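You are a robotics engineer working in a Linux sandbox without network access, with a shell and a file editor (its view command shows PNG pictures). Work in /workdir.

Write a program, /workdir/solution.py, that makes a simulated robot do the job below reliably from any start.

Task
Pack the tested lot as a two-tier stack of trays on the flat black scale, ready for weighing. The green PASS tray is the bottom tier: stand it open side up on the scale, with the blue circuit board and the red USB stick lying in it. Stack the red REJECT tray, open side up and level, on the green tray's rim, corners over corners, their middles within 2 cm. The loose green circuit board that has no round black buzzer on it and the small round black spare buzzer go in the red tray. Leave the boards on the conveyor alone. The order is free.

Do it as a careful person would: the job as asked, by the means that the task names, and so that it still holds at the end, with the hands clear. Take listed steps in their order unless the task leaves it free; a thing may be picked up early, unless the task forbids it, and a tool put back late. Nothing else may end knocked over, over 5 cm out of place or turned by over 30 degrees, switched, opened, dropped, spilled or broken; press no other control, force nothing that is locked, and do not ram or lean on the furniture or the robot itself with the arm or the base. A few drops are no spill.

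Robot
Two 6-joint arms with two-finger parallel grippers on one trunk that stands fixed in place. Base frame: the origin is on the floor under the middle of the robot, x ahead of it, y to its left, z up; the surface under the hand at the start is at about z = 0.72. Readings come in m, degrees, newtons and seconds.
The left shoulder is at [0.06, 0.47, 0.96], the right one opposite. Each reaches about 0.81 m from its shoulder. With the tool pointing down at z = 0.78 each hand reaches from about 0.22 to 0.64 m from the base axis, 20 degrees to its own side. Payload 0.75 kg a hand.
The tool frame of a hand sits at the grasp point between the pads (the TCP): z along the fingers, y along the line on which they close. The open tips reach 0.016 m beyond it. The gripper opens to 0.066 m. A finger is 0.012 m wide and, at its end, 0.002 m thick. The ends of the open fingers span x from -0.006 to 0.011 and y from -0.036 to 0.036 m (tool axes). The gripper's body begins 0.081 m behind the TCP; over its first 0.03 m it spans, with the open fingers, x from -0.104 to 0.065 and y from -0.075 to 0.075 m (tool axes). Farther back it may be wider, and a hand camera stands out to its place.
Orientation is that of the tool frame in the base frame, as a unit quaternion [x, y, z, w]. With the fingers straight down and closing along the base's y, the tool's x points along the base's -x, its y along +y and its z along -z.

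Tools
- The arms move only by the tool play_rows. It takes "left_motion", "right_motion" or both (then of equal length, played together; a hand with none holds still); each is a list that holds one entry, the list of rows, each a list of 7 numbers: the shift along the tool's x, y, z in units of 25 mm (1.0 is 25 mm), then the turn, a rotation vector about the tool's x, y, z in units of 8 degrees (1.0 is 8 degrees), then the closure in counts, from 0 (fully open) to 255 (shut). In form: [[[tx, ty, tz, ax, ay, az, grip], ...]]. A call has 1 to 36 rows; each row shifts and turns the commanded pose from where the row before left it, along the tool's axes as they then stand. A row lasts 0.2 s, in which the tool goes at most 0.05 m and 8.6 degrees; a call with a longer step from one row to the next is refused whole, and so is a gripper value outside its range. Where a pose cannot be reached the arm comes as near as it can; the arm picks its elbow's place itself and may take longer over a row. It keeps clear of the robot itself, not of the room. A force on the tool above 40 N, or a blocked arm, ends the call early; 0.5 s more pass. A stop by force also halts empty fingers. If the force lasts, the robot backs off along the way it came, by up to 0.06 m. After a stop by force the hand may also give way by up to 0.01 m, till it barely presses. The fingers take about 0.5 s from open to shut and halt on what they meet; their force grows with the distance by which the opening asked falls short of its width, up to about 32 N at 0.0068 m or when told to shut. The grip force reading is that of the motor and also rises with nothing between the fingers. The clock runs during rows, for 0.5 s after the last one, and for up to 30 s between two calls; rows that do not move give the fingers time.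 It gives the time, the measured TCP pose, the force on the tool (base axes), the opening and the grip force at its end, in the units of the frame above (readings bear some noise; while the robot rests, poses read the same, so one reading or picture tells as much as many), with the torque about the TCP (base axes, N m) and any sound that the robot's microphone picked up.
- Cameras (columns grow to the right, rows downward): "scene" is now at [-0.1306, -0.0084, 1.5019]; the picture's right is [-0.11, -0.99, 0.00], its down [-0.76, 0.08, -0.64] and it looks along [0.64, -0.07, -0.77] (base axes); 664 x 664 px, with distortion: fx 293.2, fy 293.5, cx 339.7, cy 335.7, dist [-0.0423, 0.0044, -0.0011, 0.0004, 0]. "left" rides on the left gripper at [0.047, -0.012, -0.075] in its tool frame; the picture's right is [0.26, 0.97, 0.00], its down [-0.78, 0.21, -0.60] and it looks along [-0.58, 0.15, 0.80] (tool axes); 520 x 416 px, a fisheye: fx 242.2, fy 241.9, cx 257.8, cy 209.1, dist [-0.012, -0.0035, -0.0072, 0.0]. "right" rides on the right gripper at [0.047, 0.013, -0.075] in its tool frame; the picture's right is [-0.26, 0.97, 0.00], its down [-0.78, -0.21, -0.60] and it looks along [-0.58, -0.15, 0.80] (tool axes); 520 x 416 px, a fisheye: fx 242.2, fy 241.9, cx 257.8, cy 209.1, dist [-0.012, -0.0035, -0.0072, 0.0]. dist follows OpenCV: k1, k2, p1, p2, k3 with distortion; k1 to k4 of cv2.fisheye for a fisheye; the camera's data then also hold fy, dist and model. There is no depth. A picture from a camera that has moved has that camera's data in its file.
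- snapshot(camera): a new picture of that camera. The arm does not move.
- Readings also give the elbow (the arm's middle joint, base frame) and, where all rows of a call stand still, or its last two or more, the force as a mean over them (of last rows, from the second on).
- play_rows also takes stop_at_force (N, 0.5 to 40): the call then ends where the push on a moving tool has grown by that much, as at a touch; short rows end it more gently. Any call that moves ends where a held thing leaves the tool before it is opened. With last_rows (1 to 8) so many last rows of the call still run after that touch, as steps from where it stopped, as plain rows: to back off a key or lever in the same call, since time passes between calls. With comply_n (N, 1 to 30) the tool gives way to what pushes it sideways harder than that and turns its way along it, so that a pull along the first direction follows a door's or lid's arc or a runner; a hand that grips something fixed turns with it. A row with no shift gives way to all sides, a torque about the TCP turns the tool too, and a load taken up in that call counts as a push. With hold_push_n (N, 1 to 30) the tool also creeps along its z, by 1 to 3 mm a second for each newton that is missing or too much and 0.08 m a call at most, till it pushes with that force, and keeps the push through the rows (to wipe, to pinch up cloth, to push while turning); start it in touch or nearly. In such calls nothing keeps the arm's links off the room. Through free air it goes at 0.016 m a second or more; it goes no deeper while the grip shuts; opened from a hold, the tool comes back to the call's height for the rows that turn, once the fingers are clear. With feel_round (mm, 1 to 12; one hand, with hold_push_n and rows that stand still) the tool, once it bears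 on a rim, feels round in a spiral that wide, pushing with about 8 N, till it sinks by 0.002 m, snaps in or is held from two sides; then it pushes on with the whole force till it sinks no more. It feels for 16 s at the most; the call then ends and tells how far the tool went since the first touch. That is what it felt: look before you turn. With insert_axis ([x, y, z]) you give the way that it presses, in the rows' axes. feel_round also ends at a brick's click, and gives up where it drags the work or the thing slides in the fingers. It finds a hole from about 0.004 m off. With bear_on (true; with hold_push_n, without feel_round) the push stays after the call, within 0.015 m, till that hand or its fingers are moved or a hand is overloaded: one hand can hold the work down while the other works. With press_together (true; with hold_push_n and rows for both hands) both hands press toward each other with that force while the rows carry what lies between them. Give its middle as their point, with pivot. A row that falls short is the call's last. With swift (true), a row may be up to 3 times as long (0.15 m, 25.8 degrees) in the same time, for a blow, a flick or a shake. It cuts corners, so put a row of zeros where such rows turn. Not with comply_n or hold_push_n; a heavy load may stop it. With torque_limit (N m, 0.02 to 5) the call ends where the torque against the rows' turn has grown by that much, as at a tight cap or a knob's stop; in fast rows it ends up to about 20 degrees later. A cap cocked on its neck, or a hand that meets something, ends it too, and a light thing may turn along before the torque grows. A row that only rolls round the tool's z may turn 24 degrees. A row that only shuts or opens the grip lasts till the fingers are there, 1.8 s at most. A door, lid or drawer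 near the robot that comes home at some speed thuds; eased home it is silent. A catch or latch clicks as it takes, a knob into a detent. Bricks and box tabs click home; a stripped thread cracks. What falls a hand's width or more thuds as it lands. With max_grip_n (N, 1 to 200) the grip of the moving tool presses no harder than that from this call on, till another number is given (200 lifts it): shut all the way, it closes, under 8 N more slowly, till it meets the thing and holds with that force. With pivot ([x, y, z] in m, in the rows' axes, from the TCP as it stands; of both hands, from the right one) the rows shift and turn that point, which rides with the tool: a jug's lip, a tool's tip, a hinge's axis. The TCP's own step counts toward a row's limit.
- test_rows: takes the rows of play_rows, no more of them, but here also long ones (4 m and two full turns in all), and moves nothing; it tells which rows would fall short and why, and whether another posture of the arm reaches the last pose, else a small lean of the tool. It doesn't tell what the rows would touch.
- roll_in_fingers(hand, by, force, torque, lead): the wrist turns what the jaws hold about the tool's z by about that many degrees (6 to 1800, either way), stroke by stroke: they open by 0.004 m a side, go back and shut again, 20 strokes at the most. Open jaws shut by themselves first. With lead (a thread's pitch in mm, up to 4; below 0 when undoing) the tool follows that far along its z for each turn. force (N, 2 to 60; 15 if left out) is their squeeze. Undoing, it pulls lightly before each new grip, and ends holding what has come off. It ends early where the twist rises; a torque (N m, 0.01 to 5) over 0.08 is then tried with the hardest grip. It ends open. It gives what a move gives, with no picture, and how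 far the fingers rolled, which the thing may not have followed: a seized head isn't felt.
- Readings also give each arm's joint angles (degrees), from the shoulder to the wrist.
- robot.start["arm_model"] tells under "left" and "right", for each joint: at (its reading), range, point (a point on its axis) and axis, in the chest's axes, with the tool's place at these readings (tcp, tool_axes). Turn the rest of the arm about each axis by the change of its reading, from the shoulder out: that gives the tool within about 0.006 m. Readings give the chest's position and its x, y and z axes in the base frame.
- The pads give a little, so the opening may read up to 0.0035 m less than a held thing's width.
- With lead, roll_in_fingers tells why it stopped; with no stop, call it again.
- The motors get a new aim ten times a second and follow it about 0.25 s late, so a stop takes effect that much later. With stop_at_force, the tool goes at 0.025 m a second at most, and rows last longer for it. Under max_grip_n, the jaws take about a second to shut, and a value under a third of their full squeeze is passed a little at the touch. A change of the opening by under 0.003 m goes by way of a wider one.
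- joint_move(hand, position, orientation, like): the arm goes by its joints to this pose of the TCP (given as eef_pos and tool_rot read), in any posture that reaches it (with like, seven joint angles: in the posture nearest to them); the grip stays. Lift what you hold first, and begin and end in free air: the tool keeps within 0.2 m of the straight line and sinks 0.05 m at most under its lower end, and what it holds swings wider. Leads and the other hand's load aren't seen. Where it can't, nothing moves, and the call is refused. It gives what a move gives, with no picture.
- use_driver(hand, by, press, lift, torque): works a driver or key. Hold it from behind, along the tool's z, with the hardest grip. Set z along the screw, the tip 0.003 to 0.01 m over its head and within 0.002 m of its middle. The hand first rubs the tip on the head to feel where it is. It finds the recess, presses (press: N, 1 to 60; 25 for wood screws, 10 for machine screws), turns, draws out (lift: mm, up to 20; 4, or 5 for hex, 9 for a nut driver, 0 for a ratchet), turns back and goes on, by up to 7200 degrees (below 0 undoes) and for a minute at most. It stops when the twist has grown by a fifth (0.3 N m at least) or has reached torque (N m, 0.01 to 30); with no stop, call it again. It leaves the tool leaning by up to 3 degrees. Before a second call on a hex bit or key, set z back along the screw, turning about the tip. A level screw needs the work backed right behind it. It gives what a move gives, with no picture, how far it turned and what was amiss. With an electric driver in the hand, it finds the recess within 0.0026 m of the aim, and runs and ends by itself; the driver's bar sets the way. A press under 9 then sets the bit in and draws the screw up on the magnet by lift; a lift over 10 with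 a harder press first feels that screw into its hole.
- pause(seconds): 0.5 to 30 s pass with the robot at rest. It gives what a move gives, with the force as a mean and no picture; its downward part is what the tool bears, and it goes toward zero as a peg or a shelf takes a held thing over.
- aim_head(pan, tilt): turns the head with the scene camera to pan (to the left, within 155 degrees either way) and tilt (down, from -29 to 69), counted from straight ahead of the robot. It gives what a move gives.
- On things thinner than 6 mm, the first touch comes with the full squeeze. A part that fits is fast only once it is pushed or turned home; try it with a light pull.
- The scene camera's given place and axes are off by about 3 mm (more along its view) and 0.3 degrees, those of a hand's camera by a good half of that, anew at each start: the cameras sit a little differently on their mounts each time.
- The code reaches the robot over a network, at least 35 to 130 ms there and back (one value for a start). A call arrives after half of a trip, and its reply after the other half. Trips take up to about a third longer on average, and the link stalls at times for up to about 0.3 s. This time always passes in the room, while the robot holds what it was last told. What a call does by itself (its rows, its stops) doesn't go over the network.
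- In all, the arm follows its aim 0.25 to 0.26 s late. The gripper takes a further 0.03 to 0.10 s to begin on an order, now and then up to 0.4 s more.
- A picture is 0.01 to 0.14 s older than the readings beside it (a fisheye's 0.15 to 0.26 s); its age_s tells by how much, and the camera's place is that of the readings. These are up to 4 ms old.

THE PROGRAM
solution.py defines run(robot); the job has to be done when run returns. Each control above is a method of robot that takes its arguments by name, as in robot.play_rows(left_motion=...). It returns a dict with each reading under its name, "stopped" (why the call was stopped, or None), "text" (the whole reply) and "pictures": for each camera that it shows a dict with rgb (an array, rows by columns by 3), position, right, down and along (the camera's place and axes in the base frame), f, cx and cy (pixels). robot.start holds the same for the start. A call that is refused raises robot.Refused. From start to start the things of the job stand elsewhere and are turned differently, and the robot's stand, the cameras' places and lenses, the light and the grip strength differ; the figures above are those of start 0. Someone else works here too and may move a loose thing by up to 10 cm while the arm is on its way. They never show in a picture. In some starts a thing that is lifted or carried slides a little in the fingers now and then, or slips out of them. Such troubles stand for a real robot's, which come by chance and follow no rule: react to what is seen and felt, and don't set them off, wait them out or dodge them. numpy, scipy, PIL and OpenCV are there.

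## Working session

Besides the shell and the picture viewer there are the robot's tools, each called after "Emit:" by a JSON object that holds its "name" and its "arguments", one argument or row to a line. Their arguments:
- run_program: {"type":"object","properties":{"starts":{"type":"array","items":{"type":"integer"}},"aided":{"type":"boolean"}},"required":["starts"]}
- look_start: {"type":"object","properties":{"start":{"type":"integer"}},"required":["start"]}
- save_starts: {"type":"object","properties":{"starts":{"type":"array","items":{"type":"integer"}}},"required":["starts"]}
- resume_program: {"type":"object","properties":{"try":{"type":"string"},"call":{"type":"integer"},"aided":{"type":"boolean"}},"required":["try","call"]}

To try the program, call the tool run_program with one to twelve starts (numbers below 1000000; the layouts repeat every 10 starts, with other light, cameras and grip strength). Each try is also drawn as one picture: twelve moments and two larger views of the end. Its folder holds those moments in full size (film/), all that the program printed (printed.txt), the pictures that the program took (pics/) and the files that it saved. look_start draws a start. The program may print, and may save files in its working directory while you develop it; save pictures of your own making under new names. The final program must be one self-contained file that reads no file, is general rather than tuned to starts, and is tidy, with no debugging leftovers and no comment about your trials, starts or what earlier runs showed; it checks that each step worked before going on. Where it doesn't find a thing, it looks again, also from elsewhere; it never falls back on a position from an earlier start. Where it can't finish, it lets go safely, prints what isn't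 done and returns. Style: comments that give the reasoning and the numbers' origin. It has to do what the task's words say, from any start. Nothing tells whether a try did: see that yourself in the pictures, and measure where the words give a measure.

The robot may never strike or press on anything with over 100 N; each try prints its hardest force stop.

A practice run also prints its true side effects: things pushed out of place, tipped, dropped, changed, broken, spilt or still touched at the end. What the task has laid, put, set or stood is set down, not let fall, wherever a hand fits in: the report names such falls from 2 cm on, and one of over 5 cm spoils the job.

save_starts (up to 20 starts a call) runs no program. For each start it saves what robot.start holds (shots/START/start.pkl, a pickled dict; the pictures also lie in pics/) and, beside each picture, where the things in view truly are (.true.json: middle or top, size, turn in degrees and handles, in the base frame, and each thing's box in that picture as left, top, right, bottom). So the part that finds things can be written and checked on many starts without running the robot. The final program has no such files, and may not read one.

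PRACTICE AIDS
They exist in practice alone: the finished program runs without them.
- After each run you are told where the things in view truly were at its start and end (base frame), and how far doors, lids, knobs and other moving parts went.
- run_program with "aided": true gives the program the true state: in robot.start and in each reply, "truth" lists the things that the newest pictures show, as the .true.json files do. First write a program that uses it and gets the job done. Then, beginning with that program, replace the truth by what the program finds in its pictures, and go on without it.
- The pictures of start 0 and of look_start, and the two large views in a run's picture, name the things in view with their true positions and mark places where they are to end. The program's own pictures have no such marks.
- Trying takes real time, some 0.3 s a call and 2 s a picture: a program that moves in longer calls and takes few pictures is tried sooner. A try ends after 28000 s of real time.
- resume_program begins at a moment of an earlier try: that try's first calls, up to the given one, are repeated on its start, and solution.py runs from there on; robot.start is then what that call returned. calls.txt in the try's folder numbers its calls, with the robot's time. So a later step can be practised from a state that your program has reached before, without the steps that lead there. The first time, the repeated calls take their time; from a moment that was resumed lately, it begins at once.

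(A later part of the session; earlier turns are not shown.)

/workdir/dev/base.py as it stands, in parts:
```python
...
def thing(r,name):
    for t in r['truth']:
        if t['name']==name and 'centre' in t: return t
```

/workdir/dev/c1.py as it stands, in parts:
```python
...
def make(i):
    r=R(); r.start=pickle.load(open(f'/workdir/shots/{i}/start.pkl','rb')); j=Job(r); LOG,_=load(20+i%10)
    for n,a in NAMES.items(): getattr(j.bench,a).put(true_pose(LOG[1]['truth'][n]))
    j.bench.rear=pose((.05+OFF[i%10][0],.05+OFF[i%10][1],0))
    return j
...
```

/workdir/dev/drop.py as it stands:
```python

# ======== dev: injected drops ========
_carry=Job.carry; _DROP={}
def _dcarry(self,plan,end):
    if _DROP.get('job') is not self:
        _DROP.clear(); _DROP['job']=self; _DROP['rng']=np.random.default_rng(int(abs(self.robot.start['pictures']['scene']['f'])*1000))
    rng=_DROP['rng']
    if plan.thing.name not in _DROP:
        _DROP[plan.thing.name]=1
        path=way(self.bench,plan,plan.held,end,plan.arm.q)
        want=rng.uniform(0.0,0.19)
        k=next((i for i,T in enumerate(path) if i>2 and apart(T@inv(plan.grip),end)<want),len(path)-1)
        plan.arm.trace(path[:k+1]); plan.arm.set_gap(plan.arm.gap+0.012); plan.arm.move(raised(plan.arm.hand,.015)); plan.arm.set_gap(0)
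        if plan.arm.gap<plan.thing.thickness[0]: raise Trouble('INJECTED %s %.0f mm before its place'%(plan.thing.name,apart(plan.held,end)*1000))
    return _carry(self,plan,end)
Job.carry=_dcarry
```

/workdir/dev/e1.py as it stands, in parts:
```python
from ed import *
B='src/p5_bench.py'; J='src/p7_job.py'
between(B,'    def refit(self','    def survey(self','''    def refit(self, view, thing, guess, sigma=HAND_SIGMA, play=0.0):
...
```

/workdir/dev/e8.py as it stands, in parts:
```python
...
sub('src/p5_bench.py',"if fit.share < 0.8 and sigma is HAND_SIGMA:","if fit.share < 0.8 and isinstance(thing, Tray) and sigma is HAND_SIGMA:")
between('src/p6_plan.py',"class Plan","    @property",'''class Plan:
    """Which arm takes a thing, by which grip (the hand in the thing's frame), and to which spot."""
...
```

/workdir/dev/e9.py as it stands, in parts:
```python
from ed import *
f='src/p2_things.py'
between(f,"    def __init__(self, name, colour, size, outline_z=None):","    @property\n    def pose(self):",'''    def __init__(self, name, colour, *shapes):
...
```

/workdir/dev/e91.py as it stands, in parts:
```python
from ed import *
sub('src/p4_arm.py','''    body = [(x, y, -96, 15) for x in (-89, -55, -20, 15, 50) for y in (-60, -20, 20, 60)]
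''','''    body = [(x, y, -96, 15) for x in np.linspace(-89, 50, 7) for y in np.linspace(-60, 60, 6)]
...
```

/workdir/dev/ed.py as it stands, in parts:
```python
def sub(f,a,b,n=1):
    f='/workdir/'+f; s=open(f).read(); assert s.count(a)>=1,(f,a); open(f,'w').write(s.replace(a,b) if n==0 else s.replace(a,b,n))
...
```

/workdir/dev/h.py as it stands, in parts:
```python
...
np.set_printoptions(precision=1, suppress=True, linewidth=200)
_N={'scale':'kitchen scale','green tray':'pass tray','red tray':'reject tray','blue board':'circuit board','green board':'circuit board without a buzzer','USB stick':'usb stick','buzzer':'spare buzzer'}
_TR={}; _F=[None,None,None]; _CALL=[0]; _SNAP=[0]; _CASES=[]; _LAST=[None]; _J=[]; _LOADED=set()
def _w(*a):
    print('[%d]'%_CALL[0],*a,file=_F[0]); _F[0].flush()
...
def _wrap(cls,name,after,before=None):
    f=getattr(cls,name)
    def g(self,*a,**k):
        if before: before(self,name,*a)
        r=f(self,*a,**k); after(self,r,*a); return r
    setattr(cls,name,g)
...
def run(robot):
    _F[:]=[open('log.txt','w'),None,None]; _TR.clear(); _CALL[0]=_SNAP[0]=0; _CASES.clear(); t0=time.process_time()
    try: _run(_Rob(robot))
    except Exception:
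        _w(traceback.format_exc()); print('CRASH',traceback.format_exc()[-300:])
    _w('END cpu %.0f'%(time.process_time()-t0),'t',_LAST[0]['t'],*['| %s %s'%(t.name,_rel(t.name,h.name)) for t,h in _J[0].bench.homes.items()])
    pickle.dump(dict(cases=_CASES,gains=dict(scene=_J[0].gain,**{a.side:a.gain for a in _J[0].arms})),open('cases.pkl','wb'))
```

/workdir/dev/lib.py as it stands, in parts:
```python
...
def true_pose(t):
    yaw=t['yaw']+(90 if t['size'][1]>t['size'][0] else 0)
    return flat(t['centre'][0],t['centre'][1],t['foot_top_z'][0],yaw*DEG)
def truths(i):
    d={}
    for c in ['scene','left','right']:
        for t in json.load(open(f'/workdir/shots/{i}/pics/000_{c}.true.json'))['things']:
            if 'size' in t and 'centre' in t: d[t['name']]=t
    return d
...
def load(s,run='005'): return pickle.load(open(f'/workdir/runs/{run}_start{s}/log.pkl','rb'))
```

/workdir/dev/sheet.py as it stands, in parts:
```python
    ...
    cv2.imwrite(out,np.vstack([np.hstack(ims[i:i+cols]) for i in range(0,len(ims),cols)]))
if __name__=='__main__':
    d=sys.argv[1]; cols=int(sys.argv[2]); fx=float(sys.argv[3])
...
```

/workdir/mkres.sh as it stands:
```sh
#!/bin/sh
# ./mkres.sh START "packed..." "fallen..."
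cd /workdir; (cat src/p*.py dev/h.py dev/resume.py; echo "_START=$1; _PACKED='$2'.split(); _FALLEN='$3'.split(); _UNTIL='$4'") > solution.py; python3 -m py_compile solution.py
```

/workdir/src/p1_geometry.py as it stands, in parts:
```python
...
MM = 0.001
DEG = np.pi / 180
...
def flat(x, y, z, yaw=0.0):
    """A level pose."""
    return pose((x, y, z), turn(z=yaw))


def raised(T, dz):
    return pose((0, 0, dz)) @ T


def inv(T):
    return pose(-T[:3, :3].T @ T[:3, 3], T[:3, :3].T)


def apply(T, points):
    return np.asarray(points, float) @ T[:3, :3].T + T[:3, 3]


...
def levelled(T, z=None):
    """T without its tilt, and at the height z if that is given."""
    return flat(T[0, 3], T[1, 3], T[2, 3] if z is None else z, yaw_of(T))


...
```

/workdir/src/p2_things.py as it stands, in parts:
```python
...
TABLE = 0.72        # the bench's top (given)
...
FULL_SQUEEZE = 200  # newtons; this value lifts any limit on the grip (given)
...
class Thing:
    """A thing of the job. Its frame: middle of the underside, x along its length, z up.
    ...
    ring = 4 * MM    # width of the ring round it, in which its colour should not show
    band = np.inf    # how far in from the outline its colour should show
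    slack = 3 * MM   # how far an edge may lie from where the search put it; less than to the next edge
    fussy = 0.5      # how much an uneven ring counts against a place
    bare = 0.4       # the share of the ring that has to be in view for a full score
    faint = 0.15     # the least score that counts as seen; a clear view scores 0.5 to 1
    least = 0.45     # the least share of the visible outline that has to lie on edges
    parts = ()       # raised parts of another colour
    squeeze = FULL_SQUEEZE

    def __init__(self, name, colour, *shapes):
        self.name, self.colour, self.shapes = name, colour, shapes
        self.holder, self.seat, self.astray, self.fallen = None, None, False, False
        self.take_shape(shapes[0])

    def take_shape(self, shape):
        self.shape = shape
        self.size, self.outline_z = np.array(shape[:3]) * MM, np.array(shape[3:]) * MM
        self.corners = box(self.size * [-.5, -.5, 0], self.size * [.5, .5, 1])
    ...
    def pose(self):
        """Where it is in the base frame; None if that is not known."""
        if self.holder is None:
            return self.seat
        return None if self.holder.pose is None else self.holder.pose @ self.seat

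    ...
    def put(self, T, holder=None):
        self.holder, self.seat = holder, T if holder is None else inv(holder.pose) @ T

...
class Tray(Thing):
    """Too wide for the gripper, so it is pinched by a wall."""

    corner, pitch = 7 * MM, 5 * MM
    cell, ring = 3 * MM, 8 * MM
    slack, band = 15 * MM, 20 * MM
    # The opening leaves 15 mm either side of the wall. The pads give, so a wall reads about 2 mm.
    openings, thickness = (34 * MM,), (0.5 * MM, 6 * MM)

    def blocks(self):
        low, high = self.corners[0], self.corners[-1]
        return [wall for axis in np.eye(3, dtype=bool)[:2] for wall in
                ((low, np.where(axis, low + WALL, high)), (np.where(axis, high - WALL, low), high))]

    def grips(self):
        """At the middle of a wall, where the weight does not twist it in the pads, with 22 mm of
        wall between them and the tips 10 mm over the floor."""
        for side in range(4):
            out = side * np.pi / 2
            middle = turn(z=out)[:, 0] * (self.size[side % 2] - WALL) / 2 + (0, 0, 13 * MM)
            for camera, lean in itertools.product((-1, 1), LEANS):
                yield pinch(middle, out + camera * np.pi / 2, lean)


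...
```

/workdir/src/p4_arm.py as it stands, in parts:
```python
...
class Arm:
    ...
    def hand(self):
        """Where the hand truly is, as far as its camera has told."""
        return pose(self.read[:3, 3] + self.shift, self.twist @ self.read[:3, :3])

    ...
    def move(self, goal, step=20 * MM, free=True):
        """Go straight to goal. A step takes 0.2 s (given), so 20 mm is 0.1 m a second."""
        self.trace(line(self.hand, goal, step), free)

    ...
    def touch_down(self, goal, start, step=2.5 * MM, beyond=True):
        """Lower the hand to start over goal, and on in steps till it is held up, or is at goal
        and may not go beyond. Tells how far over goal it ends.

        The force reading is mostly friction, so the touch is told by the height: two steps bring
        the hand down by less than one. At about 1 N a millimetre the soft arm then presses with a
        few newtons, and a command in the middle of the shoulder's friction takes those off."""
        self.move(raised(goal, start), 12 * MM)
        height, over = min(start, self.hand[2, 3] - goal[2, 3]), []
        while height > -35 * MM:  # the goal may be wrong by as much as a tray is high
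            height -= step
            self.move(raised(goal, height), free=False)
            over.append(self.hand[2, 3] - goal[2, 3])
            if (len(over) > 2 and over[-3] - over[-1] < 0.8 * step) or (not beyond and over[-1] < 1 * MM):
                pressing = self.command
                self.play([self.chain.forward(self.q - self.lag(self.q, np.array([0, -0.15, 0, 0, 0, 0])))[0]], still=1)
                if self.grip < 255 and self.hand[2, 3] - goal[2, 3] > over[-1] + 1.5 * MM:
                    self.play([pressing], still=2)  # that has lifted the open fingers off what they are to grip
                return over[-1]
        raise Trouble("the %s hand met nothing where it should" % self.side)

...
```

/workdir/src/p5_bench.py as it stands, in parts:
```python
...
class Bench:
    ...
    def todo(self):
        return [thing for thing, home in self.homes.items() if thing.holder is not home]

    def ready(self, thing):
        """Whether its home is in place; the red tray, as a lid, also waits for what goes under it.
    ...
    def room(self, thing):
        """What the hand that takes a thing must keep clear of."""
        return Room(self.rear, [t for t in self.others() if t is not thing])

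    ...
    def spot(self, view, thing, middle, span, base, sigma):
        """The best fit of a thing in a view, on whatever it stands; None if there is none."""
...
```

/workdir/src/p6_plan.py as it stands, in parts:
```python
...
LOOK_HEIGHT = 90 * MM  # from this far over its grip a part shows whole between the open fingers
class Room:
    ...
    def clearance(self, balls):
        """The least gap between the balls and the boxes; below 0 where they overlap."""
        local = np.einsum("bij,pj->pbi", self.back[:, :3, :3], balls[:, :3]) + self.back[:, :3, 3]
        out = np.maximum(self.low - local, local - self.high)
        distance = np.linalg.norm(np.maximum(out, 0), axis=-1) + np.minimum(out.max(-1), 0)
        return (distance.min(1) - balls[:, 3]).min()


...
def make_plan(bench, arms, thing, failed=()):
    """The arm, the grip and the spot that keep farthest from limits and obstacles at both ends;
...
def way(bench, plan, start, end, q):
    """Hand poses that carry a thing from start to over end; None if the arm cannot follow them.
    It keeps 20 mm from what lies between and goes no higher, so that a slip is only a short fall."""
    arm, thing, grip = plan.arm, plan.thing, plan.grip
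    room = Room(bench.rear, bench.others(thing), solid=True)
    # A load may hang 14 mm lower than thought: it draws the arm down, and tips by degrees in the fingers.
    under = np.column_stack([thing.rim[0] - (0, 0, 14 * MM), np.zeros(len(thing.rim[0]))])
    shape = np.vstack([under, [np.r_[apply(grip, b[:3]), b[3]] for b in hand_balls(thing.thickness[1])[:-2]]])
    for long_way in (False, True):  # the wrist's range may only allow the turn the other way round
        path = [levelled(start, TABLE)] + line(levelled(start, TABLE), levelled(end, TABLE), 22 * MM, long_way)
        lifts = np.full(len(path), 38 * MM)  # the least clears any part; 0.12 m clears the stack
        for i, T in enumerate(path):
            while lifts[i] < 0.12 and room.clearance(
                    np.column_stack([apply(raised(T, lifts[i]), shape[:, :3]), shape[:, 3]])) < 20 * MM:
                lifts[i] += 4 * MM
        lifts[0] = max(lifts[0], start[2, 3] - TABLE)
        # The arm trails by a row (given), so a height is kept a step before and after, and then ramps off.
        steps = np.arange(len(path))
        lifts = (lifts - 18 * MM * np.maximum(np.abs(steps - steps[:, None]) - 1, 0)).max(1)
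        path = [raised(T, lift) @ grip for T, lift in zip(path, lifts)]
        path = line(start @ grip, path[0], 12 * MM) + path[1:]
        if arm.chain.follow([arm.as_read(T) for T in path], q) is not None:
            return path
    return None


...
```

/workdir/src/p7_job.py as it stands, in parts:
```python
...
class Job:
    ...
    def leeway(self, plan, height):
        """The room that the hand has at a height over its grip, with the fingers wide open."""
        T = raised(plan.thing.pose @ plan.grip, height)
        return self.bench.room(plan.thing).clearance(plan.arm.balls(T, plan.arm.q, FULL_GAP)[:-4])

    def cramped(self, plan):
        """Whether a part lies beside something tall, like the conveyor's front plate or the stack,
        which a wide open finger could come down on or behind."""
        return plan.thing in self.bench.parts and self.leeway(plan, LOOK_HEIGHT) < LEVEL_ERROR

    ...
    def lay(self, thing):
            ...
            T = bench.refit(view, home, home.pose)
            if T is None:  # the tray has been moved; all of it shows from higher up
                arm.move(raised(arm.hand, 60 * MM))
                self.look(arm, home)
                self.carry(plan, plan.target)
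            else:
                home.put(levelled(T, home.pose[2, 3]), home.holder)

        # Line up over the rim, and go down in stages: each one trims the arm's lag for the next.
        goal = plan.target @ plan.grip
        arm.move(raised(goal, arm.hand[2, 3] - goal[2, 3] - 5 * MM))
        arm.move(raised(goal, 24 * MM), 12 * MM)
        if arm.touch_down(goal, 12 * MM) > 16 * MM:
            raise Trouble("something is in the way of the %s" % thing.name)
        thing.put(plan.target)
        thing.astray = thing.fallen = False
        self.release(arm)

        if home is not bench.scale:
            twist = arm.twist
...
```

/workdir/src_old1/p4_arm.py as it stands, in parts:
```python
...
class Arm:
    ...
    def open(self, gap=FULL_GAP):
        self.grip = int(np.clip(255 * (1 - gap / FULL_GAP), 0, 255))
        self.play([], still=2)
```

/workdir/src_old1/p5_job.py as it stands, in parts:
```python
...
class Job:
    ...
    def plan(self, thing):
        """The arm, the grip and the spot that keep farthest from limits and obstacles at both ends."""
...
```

```bash
cd /workdir/dev && python3 - <<'EOF'
from ed import *
P='src/p6_plan.py'; A='src/p4_arm.py'; J='src/p7_job.py'; T='src/p2_things.py'
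sub(P,'''    It keeps 20 mm from what lies between and goes no higher, so that a slip is only a short fall."""''',
'''    It keeps 20 mm from what lies between, twice what a held part's height may be wrong by (measured),
    and goes no higher, so that a slip is only a short fall."""''')
sub(P,'''    # A load may hang 14 mm lower than thought: it draws the arm down, and tips by degrees in the fingers.
    under = np.column_stack([thing.rim[0] - (0, 0, 14 * MM), np.zeros(len(thing.rim[0]))])
''','''    under = np.column_stack([thing.rim[0] - (0, 0, thing.sag), np.zeros(len(thing.rim[0]))])
''')
sub(P,'''            while lifts[i] < 0.12 and room.clearance(
                    np.column_stack([apply(raised(T, lifts[i]), shape[:, :3]), shape[:, 3]])) < 20 * MM:
                lifts[i] += 4 * MM
''','''            while lifts[i] < 0.12:
                clear = room.clearance(np.column_stack([apply(raised(T, lifts[i]), shape[:, :3]), shape[:, 3]]))
                if clear > 19 * MM:
                    break
                lifts[i] = min(lifts[i] + 20 * MM - clear, 0.12)
''')
sub(T,'''    squeeze = FULL_SQUEEZE

    def __init__''','''    sag = 0.0        # how much lower than a light part it may hang in the fingers
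    squeeze = FULL_SQUEEZE

    def __init__''')
sub(T,'''    openings, thickness = (34 * MM,), (0.5 * MM, 6 * MM)
''','''    openings, thickness = (34 * MM,), (0.5 * MM, 6 * MM)
    sag = 14 * MM  # it draws the arm down, and tips by degrees about the wall that is held
''')
sub(J,'''        # Line up over the rim, and go down in stages: each one trims the arm's lag for the next.
        goal = plan.target @ plan.grip
        arm.move(raised(goal, arm.hand[2, 3] - goal[2, 3] - 5 * MM))
''','''        # Line up 15 mm over the rim, and go down in stages: each one trims the arm's lag for the next.
        goal = plan.target @ plan.grip
        arm.move(raised(goal, home.size[2] - plan.spot[2, 3] + thing.sag + 15 * MM))
''')
sub(A,'''        few newtons, and a command in the middle of the shoulder's friction takes those off."""''',
'''        few newtons, and a command in the middle of the shoulder's friction takes those off. A joint
        may stick as long, and fingers that stop 5 mm early miss a flat part, so they take a third step."""''')
sub(A,'''            if (len(over) > 2 and over[-3] - over[-1] < 0.8 * step) or (not beyond and over[-1] < 1 * MM):
''','''            n = 3 if self.grip < 255 and over[-1] > 5 * MM else 2
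            if (len(over) > n and over[-1 - n] - over[-1] < 0.4 * n * step) or (not beyond and over[-1] < 1 * MM):
''')
sub('dev/h.py','''_MV=[]''','''_wrap(Job,'carry',lambda j,r,p,e:_w('  carried',p.thing.name,'over end %.1f'%((p.held-e)[2,3]*1000)))
_wrap(Job,'stoop',lambda j,r,p:p.arm.grip and _w('  CRAMPED',p.thing.name,'%.0f'%(j.leeway(p,LOOK_HEIGHT)*1000)))
_MV=[]''')
sub('dev/h.py',"""_w(traceback.format_exc()); print('CRASH',traceback.format_exc()[-300:])""","""_w(traceback.format_exc()); '_Done' in traceback.format_exc() or print('CRASH',traceback.format_exc()[-300:])""")
EOF
cat > w4.py <<'EOF'
# offline: plans, carry heights and cramped flags for the ten layouts
from lib import *
import time
NAMES={'kitchen scale':'scale','pass tray':'green','reject tray':'red','circuit board':'blue','circuit board without a buzzer':'board','usb stick':'stick','spare buzzer':'buzzer'}
OFF={0:(0,0),1:(0,0),2:(-.05,-.05),3:(-.05,-.05),4:(0,0),5:(-.05,0),6:(0,0),7:(-.05,-.05),8:(-.05,-.05),9:(0,0)}
BZ={0:(.612,-.239),1:(.465,-.251),2:(.565,-.17),3:(.562,-.117),4:(.55,-.109),5:(.45,-.24),6:(.526,-.144),7:(.462,-.26),8:(.537,-.135),9:(.401,-.111)}
class R: pass
def make(i):
    r=R(); r.start=pickle.load(open(f'/workdir/shots/{i}/start.pkl','rb')); j=Job(r); tr={**truths(i+10),**truths(i)}
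    for n,a in NAMES.items():
        if a=='buzzer': j.bench.buzzer.put(flat(*BZ[i],TABLE))
        elif a=='scale' and n not in tr: j.bench.scale.put(flat(.41,.041,TABLE))
        else: getattr(j.bench,a).put(levelled(true_pose(tr[n]),TABLE))
    j.bench.rear=pose((.05+OFF[i][0],.05+OFF[i][1],0))
    return j
if __name__=='__main__':
  for i in range(10):
    j=make(i); b=j.bench; out=''; t0=time.time()
    while b.todo():
        t=next(t for t in b.todo() if b.ready(t)); p=make_plan(b,j.arms,t); path=way(b,p,t.pose,p.target,None)
        out+='| %s%s l%.0f end%.0f%s '%(t.name[0]+t.name.split()[-1][:2],p.arm.side[0],np.arcsin(-p.grip[2,0])/DEG,((path[-1]@inv(p.grip))-p.target)[2,3]*1000,' CR%.0f'%(j.leeway(p,.09)*1000) if j.cramped(p) else '')
        t.put(p.target,b.homes[t])
    print(i,out,'%.0fs'%(time.time()-t0))
EOF
python3 w4.py; cd .. && ./mkres.sh 74222 "" "" "USB stick"
```

```text
0 | gtrr l14 end34 | Ustr l-7 end52 | bbol l28 end52 | rtrr l-0 end34 | bbur l14 end52 | gbol l-21 end52  4s
1 | gtrl l-0 end34 | Ustr l-14 end52 | bbol l-0 end52 | rtrr l7 end34 | bbur l14 end52 | gbol l-7 end52  6s
2 | gtrl l-0 end34 | Ustr l-14 end52 | bbol l14 end52 | rtrr l-0 end34 | bbur l7 end52 | gbol l14 end52  4s
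3 | gtrl l-0 end34 | Ustr l-7 end52 | bbol l-0 end52 | rtrr l-0 end34 | bbur l14 end52 | gbol l-0 end52  3s
4 | bbur l14 end52 | gtrl l7 end34 | Ustr l7 end52 | bbol l-14 end52 | rtrr l-0 end34 | gbol l-21 end52  3s
5 | gtrr l-0 end34 | Ustr l-0 end52 | bbol l14 end52 | rtrr l-7 end34 | bbur l7 end52 | gbol l-14 end52  5s
6 | gtrl l-0 end34 | Ustr l7 end52 | bbol l-0 end52 | rtrr l-0 end34 | bbur l-7 end52 | gbol l-0 end52  5s
7 | gtrl l-14 end34 | Ustr l-0 end52 | bbol l21 end52 | rtrr l-0 end34 | bbur l-0 end52 | gbol l21 end52  5s
8 | gtrl l-0 end34 | Ustr l-0 end52 | bbol l-7 end52 | rtrr l-7 end34 | bbur l-7 end52 | gbol l7 end52  3s
9 | gtrl l-0 end34 | Ustr l-0 end52 | bbol l7 end52 | rtrr l-0 end34 | bbur l14 end52 | gbol l-0 end52  3s
```

Emit:
{"name": "resume_program", "arguments": {
  "try": "055_start74222",
  "call": 46,
  "aided": true
}}

```text
start 74222: the program ran to its end; ended at 280 s after 99 calls; force stops 1, the hardest at 40 N; side effects: none; picture: runs/062_start74222/film.png
truly, at the start (base frame, m): pass tray middle [0.294, 0.134, 0.737], turned -89.0 degrees; kitchen scale pan top [0.378, -0.082, 0.738], turned -90.0 degrees; circuit board middle [0.457, 0.101, 0.727], turned 148.0 degrees; pass tray top [0.294, 0.134, 0.723], turned -89.0 degrees; usb stick middle [0.575, -0.283, 0.724], turned -105.0 degrees; reject tray middle [0.365, -0.406, 0.737], turned -90.0 degrees; circuit board without a buzzer middle [0.407, 0.346, 0.726], turned -90.0 degrees; reject tray top [0.365, -0.406, 0.723], turned -90.0 degrees; spare buzzer middle [0.565, -0.17, 0.725], turned -38.0 degrees; kitchen scale tare button middle [0.274, -0.137, 0.739], slid to -0.0 (shut 0.0, open 0.002); kitchen scale middle [0.36, -0.082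, 0.729], turned -90.0 degrees; right switch lead middle [0.724, -0.283, 0.853]; right cylinder cable middle [0.732, -0.241, 0.851]; number five board carrier middle [0.58, -0.032, 0.733], turned 0.0 degrees; black stop button middle [0.55, 0.28, 0.779], slid to -0.0 (shut 0.0, open 0.005); right fibre loop middle [0.74, -0.34, 0.829]
truly, at the end (base frame, m): pass tray middle [0.373, -0.082, 0.755], turned -90.0 degrees; kitchen scale pan top [0.378, -0.082, 0.738], turned -90.0 degrees; circuit board middle [0.372, -0.062, 0.749], turned 180.0 degrees; pass tray top [0.373, -0.082, 0.741], turned -90.0 degrees; usb stick middle [0.635, -0.249, 0.724], turned -93.0 degrees; reject tray middle [0.365, -0.406, 0.737], turned -90.0 degrees; circuit board without a buzzer middle [0.407, 0.346, 0.726], turned -90.0 degrees; reject tray top [0.365, -0.406, 0.723], turned -90.0 degrees; spare buzzer middle [0.565, -0.17, 0.725], turned -38.0 degrees; station selector middle [0.55, 0.405, 0.784], turned to 60.0 degrees (shut 0.0, open 120.0); speed dial middle [0.55, 0.475, 0.784], turned to 60.0 degrees (shut 0.0, open 120.0); kitchen scale tare button middle [0.274, -0.137, 0.739], slid to -0.0 (shut 0.0, open 0.002); green start button middle [0.55, 0.34, 0.779], slid to -0.0 (shut 0.0, open 0.005); direction switch middle [0.55, 0.545, 0.784], turned to 90.0 degrees (shut 0.0, open 90.0); black stop button middle [0.55, 0.28, 0.779], slid to -0.0 (shut 0.0, open 0.005); kitchen scale middle [0.36, -0.082, 0.729], turned -90.0 degrees
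truly, parts that move: kitchen scale tare button slides from 0 (shut) to 2 (open) mm: -0 at the start, -0 to -0 on the way, -0 at the end; black stop button slides from 0 (shut) to 5 (open) mm: -0 at the start, -0 to -0 on the way, -0 at the end; station selector turns from 0 (shut) to 120 (open) degrees: 60 at the start, 60 to 60 on the way, 60 at the end; speed dial turns from 0 (shut) to 120 (open) degrees: 60 at the start, 60 to 60 on the way, 60 at the end; green start button slides from 0 (shut) to 5 (open) mm: -0 at the start, -0 to -0 on the way, -0 at the end; direction switch turns from 0 (shut) to 90 (open) degrees: 90 at the start, 90 to 90 on the way, 90 at the end; main switch turns from 0 (shut) to 90 (open) degrees: 90 at the start, 90 to 90 on the way, 90 at the end; right near clamp jaw slides from 0 (shut) to 60 (open) mm: 0.3 at the start, 0.3 to 0.3 on the way, 0.3 at the end
Trying again, as a move was stopped in row 3 (right hand): the force on the tool passed its limit at 40 N (the readings are from after the stop); the commanded pose is now the measured one.
Trying again, as the fingers missed the USB stick.
Trying again, as no arm can take the USB stick to the green tray.
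Trying again, as no arm can take the USB stick to the green tray.
Trying again, as no arm can take the USB stick to the green tray.
Trying again, as no arm can take the USB stick to the green tray.
Not done: setting the buzzer down in the red tray.
Not done: setting the USB stick down in the green tray.
Not done: setting the red tray down on the green tray.
Not done: setting the green board down in the red tray.
```

```bash
cd /workdir; d=$(ls -d runs/*_start74222 | tail -1); echo $d; grep "^\[" $d/log.txt | grep "touch\|LAID\|refit\|picked\|SOUND\|PLAN\|CRAMP\|carried\|TROUBLE" | cut -c1-170
```

```text
runs/062_start74222
[6] PLAN USB stick right lean -0 [ 3.   4.7 19.5] spot [-44. -12.]
[14]   CRAMPED USB stick 7
[15]   refit USB stick 0.89 47 [ 1.2 -0.2 -3.7  0.2  0.2  0.3] err [10.2  8.  -5.8  0.8  0.3]
[20] TROUBLE a move was stopped in row 3 (right hand): the force on the tool passed its limit at 40 N (the readings are from after the stop); the commanded pose is now th
[24] PLAN USB stick right lean -7 [-4.9  4.5 19.7] spot [-44.  12.]
[34]   CRAMPED USB stick 8
[35]   refit USB stick 0.85 51 [-0.4  0.2 -2.3 -0.1 -0.2 -0. ] err [ 8.4  6.3 -3.9  0.3  0.2]
[42] touch right over 6.9 hand-goal [ 0.3 -0.4  7.5 -0.   0.3 -0.4] deficits [-0.4 -3.2 -1.6  0.9  3.3]
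[43] TROUBLE the fingers missed the USB stick
[48] PLAN blue board left lean 14 [10.3 24.1 22.7] spot [23.  0.]
[53] PLAN blue board left lean 14 [10.3 24.1 22.7] spot [23.  0.]
[59]   refit blue board 0.90 69 [-0.8 -0.7 -1.5  1.6 -1.2  0.1] err [11.   5.  -1.6  1.9  2. ]
[70] touch left over 2.3 hand-goal [ 5.  -2.8  2.2 -0.6 -0.6  0.1] deficits [-0.2  2.9  1.3  1.5  1.9  2.6  3.6  6. ]
[71] picked blue board gap 5.0
[72]   carried blue board over end 55.6
[73]   refit blue board 1.00 34 [ 5.1 -2.7 -0.1  0.3  0.9  0.4] err [7.3 3.2 2.6 1.6 1.1]
[73]   refit green tray 1.00 38 [ 3.   1.4  3.  -0.3  0.2  1. ] err [7.7 2.9 3.  1.5 0.4]
[82] touch left over 2.8 hand-goal [ 0.5 -2.3  4.  -0.7 -0.  -0.1] deficits [ 0.6  0.8  0.2 -0.8  1.4  3.3]
[87] LAID blue board green tray seat [19.7  0.3  3.  -0.5  0. ] true [-20.  -1.   4.  -0.] tilt 0
[89] TROUBLE no arm can take the USB stick to the green tray
[90] TROUBLE no arm can take the USB stick to the green tray
[94] TROUBLE no arm can take the USB stick to the green tray
[98] TROUBLE no arm can take the USB stick to the green tray
```

```bash
cd /workdir; ls; cat mk.sh; wc -l src/*.py; grep -n "17" src/p2*.py | head -20
```

```text
__pycache__
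dev
mk.sh
mkres.sh
pics
runs
shots
solution.py
src
src_old1
src_old10
src_old11
src_old12
src_old2
src_old3
src_old4
src_old5
src_old6
src_old7
src_old8
src_old9
start0
tools_show.py
v
#!/bin/sh
cd /workdir
case "$1" in dev) cat src/p*.py dev/h.py > solution.py;; drop) cat src/p*.py dev/h.py dev/drop.py > solution.py;; *) cat src/p*.py > solution.py;; esac; python3 -m py_compile solution.py
  136 src/p1_geometry.py
  261 src/p2_things.py
  285 src/p3_vision.py
  299 src/p4_arm.py
  282 src/p5_bench.py
  146 src/p6_plan.py
  409 src/p7_job.py
 1818 total
151:    slack, band = 12 * MM, 17 * MM
234:        17 degrees its upper finger would pass over the stick's 9 mm."""
235:        for yaw, lean, roll in itertools.product((0, np.pi), LEANS, np.array([0, 12, -12, 17, -17]) * DEG):
```

```bash
cd /workdir; diff -ru src_old12 src | head -400
```

```text
diff -ru src_old12/p2_things.py src/p2_things.py
--- src_old12/p2_things.py	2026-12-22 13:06:15.878901492 +0000
+++ src/p2_things.py	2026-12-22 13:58:53.398587934 +0000
@@ -30,7 +30,8 @@
     A shape is its length, width and height in mm, and the two heights at which its near and far
     edges show. Its seat is its pose on its holder (the scale or a tray), or in the base frame if
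     it has none; so what is packed goes along with its tray. A thing is astray from when it has
-    left the fingers unplanned till it has been set down properly.
+    left the fingers unplanned till it is known to lie well again. If it slipped out of them, it
+    also counts as fallen till a hand has set it down.
 
     What can be carried also has grips (hand poses in its frame), openings (gaps to come down with,
     the preferred one first), a squeeze, and a thickness (the gaps that can be read while it is held).
@@ -47,11 +48,12 @@
     faint = 0.15     # the least score that counts as seen; a clear view scores 0.5 to 1
     least = 0.45     # the least share of the visible outline that has to lie on edges
     parts = ()       # raised parts of another colour
+    sag = 0.0        # how much lower than a light part it may hang in the fingers
     squeeze = FULL_SQUEEZE
 
     def __init__(self, name, colour, *shapes):
         self.name, self.colour, self.shapes = name, colour, shapes
-        self.holder, self.seat, self.astray = None, None, False
+        self.holder, self.seat, self.astray, self.fallen = None, None, False, False
         self.take_shape(shapes[0])
 
     def take_shape(self, shape):
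@@ -163,6 +165,7 @@
     slack, band = 15 * MM, 20 * MM
     # The opening leaves 15 mm either side of the wall. The pads give, so a wall reads about 2 mm.
     openings, thickness = (34 * MM,), (0.5 * MM, 6 * MM)
+    sag = 14 * MM  # it draws the arm down, and tips by degrees about the wall that is held
 
     def blocks(self):
         low, high = self.corners[0], self.corners[-1]
@@ -227,8 +230,9 @@
         return [(self.corners[0] - (14 * MM, 0, 0), self.corners[-1] + (14 * MM, 0, 0))]
 
     def grips(self):
-        """A rolled hand gets in beside a wall; it is raised by what its lower finger sinks."""
-        for yaw, lean, roll in itertools.product((0, np.pi), LEANS, (0, 12 * DEG, -12 * DEG)):
+        """A rolled hand gets in beside a wall; it is raised by what its lower finger sinks. Beyond
+        17 degrees its upper finger would pass over the stick's 9 mm."""
+        for yaw, lean, roll in itertools.product((0, np.pi), LEANS, np.array([0, 12, -12, 17, -17]) * DEG):
             yield pinch((0, 0, 14 * MM * abs(roll)), yaw, lean, roll)
 
 
diff -ru src_old12/p4_arm.py src/p4_arm.py
--- src_old12/p4_arm.py	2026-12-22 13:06:15.879615322 +0000
+++ src/p4_arm.py	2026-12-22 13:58:53.398944694 +0000
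@@ -276,14 +276,16 @@
 
         The force reading is mostly friction, so the touch is told by the height: two steps bring
         the hand down by less than one. At about 1 N a millimetre the soft arm then presses with a
-        few newtons, and a command in the middle of the shoulder's friction takes those off."""
+        few newtons, and a command in the middle of the shoulder's friction takes those off. A joint
+        may stick as long, and fingers that stop 5 mm early miss a flat part, so they take a third step."""
         self.move(raised(goal, start), 12 * MM)
         height, over = min(start, self.hand[2, 3] - goal[2, 3]), []
         while height > -35 * MM:  # the goal may be wrong by as much as a tray is high
             height -= step
             self.move(raised(goal, height), free=False)
             over.append(self.hand[2, 3] - goal[2, 3])
-            if (len(over) > 2 and over[-3] - over[-1] < 0.8 * step) or (not beyond and over[-1] < 1 * MM):
+            n = 3 if self.grip < 255 and over[-1] > 5 * MM else 2
+            if (len(over) > n and over[-1 - n] - over[-1] < 0.4 * n * step) or (not beyond and over[-1] < 1 * MM):
                 pressing = self.command
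                 self.play([self.chain.forward(self.q - self.lag(self.q, np.array([0, -0.15, 0, 0, 0, 0])))[0]], still=1)
                 if self.grip < 255 and self.hand[2, 3] - goal[2, 3] > over[-1] + 1.5 * MM:
diff -ru src_old12/p6_plan.py src/p6_plan.py
--- src_old12/p6_plan.py	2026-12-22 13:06:15.879702372 +0000
+++ src/p6_plan.py	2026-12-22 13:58:53.398263904 +0000
@@ -66,7 +66,7 @@
         cost, q = awkwardness(arm, thing.pose @ grip, opening, room, LOOK_HEIGHT)
         if q is not None:
             lean, roll = np.arccos(-grip[2, 2]), abs(grip[2, 1])
-            cost += (lean / (14 * DEG)) ** 2 + roll / (3 * DEG) + (thing.openings[0] - opening) / (2 * MM)
+            cost += (lean / (14 * DEG)) ** 2 + (roll / (6 * DEG)) ** 2 + (thing.openings[0] - opening) / (2 * MM)
             cost += 3 * sum(old is not None and old.arm is arm and old.thing is thing and
                             np.linalg.norm(minus(old.grip, grip)[3:]) < 40 * DEG for old in failed)
             picks.append((cost, arm, grip, opening, q))
@@ -91,19 +91,21 @@
 
 def way(bench, plan, start, end, q):
     """Hand poses that carry a thing from start to over end; None if the arm cannot follow them.
-    It keeps 20 mm from what lies between and goes no higher, so that a slip is only a short fall."""
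+    It keeps 20 mm from what lies between, twice what a held part's height may be wrong by (measured),
+    and goes no higher, so that a slip is only a short fall."""
     arm, thing, grip = plan.arm, plan.thing, plan.grip
     room = Room(bench.rear, bench.others(thing), solid=True)
-    # A load may hang 14 mm lower than thought: it draws the arm down, and tips by degrees in the fingers.
-    under = np.column_stack([thing.rim[0] - (0, 0, 14 * MM), np.zeros(len(thing.rim[0]))])
+    under = np.column_stack([thing.rim[0] - (0, 0, thing.sag), np.zeros(len(thing.rim[0]))])
     shape = np.vstack([under, [np.r_[apply(grip, b[:3]), b[3]] for b in hand_balls(thing.thickness[1])[:-2]]])
     for long_way in (False, True):  # the wrist's range may only allow the turn the other way round
         path = [levelled(start, TABLE)] + line(levelled(start, TABLE), levelled(end, TABLE), 22 * MM, long_way)
         lifts = np.full(len(path), 38 * MM)  # the least clears any part; 0.12 m clears the stack
         for i, T in enumerate(path):
-            while lifts[i] < 0.12 and room.clearance(
-                    np.column_stack([apply(raised(T, lifts[i]), shape[:, :3]), shape[:, 3]])) < 20 * MM:
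-                lifts[i] += 4 * MM
+            while lifts[i] < 0.12:
+                clear = room.clearance(np.column_stack([apply(raised(T, lifts[i]), shape[:, :3]), shape[:, 3]]))
+                if clear > 19 * MM:
+                    break
+                lifts[i] = min(lifts[i] + 20 * MM - clear, 0.12)
         lifts[0] = max(lifts[0], start[2, 3] - TABLE)
         # The arm trails by a row (given), so a height is kept a step before and after, and then ramps off.
         steps = np.arange(len(path))
diff -ru src_old12/p7_job.py src/p7_job.py
--- src_old12/p7_job.py	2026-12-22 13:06:15.879776012 +0000
+++ src/p7_job.py	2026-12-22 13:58:53.398705314 +0000
@@ -102,6 +102,28 @@
             if (thing in more or thing.holder is tray) and not self.bench.lies_in(arm, thing, view):
                 raise Trouble("the %s does not lie in the %s" % (thing.name, tray.name))
 
+    def leeway(self, plan, height):
+        """The room that the hand has at a height over its grip, with the fingers wide open."""
+        T = raised(plan.thing.pose @ plan.grip, height)
+        return self.bench.room(plan.thing).clearance(plan.arm.balls(T, plan.arm.q, FULL_GAP)[:-4])
+
+    def cramped(self, plan):
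+        """Whether a part lies beside something tall, like the conveyor's front plate or the stack,
+        which a wide open finger could come down on or behind."""
+        return plan.thing in self.bench.parts and self.leeway(plan, LOOK_HEIGHT) < LEVEL_ERROR
+
+    def stoop(self, plan):
+        """Go as low over the grip as the fingers can, best wide open, for a last look: the lower,
+        the less an error in the hand's tilt matters."""
+        arm, goal = plan.arm, plan.thing.pose @ plan.grip
+        heights = [z * MM for z in (35, 50, 70) if self.leeway(plan, z * MM) > 6 * MM]
+        if self.cramped(plan) or not heights:
+            arm.set_gap(plan.opening)
+            arm.move(raised(goal, arm.hand[2, 3] - goal[2, 3] - 5 * MM))  # lined up, it goes straight down
+            arm.move(raised(goal, 45 * MM), 12 * MM)
+        else:
+            arm.move(raised(goal, heights[0]))
+
     def approach(self, thing):
         """Close in on a thing till two looks in a row show it at one place, the last from just
         over it: someone may move it while the hand is on its way. Gives the plan that fits there."""
@@ -116,22 +138,20 @@
             else:
                 if used is not arm:
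                     self.check(arm, plan.home, plan.target @ plan.grip)
-                self.travel(arm, raised(thing.pose @ plan.grip, LOOK_HEIGHT))
+                height = 125 * MM if self.cramped(plan) else LOOK_HEIGHT  # 30 mm over that plate
+                self.travel(arm, raised(thing.pose @ plan.grip, height))
                 self.look(arm, thing)
             used = arm
-            room, goal = bench.room(thing), thing.pose @ plan.grip
+            goal = thing.pose @ plan.grip
             # A plan seeks 15 mm of room, so it holds for a thing that lies that far from where it was thought.
             if (apart(thing.pose, planned) > 15 * MM or plan.opening not in thing.openings
-                    or awkwardness(arm, goal, plan.opening, room, LOOK_HEIGHT)[1] is None
+                    or awkwardness(arm, goal, plan.opening, bench.room(thing), LOOK_HEIGHT)[1] is None
                     or not way(bench, plan, thing.pose, plan.target, None)):
                 plan = self.choose(thing)
                 continue
             if isinstance(thing, Tray):
                 self.travel(arm, raised(goal, 70 * MM))
-            # The last look is from as low as the wide open fingers can go: the lower, the less an
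-            # error in the hand's tilt matters.
-            stops = [raised(goal, z * MM) for z in (35, 50, 70)]
-            arm.move(next((T for T in stops if room.clearance(arm.balls(T, arm.q, FULL_GAP)) > 6 * MM), stops[-1]))
+            self.stoop(plan)
             T = bench.refit(arm.view(), thing, thing.pose)
             if T is not None and apart(T, thing.pose) < 14 * MM:
                 thing.put(T if tilt_of(thing.pose) > 1 * DEG else levelled(T))
@@ -218,14 +238,14 @@
             else:
                 home.put(levelled(T, home.pose[2, 3]), home.holder)
 
-        # Line up over the rim, and go down in stages: each one trims the arm's lag for the next.
+        # Line up 15 mm over the rim, and go down in stages: each one trims the arm's lag for the next.
         goal = plan.target @ plan.grip
-        arm.move(raised(goal, arm.hand[2, 3] - goal[2, 3] - 5 * MM))
+        arm.move(raised(goal, home.size[2] - plan.spot[2, 3] + thing.sag + 15 * MM))
         arm.move(raised(goal, 24 * MM), 12 * MM)
         if arm.touch_down(goal, 12 * MM) > 16 * MM:
             raise Trouble("something is in the way of the %s" % thing.name)
         thing.put(plan.target)
-        thing.astray = False
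+        thing.astray = thing.fallen = False
         self.release(arm)
 
         if home is not bench.scale:
@@ -320,7 +340,7 @@
         if np.abs(off[:3]).max() > 8 * MM or abs(off[5]) > 5 * DEG or tilt_of(red.pose) > 2.5 * DEG:
             raise Trouble("the red tray does not stand squarely on the green one")
         red.put(levelled(red.pose, plan.target[2, 3]), green)
-        red.astray = False
+        red.astray = red.fallen = False
 
     def recover(self):
         """Set down what is still held, where it came from or else where it is, and free the hands."""
@@ -336,7 +356,7 @@
                 with contextlib.suppress(Trouble):
                     arm.touch_down(goal, max(arm.hand[2, 3] - goal[2, 3] - 10 * MM, 0), 4 * MM)
             thing.lose(levelled(plan.held, self.bench.floor_under(thing, plan.held[:3, 3])))
-            self.load = None
+            thing.fallen, self.load = arm.gap <= thing.thickness[0], None
         for arm in self.arms:
             if arm.grip == 255:
                 self.release(arm)
@@ -346,8 +366,9 @@
         for needed in (self.bench.homes[thing], thing):
             if needed.pose is None or needed.astray:
                 self.seek(needed)
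-        if thing not in self.bench.todo():
-            return  # it was found lying in its tray
+        # A part that was found in its tray stays there, unless it fell in: it is to be set down.
+        if thing not in self.bench.todo() and not thing.fallen:
+            return
         if thing is self.bench.red:
             self.stack()
         else:
@@ -382,6 +403,7 @@
 def run(robot):
     job = Job(robot)
     job.work()
-    for thing in job.bench.todo():
-        where = "on" if isinstance(thing, Tray) else "in"
-        print("Not done: putting the %s %s the %s." % (thing.name, where, job.bench.homes[thing].name))
+    for thing, home in job.bench.homes.items():
+        if thing.holder is not home or thing.fallen:
+            where = "on" if isinstance(thing, Tray) else "in"
+            print("Not done: setting the %s down %s the %s." % (thing.name, where, home.name))
```

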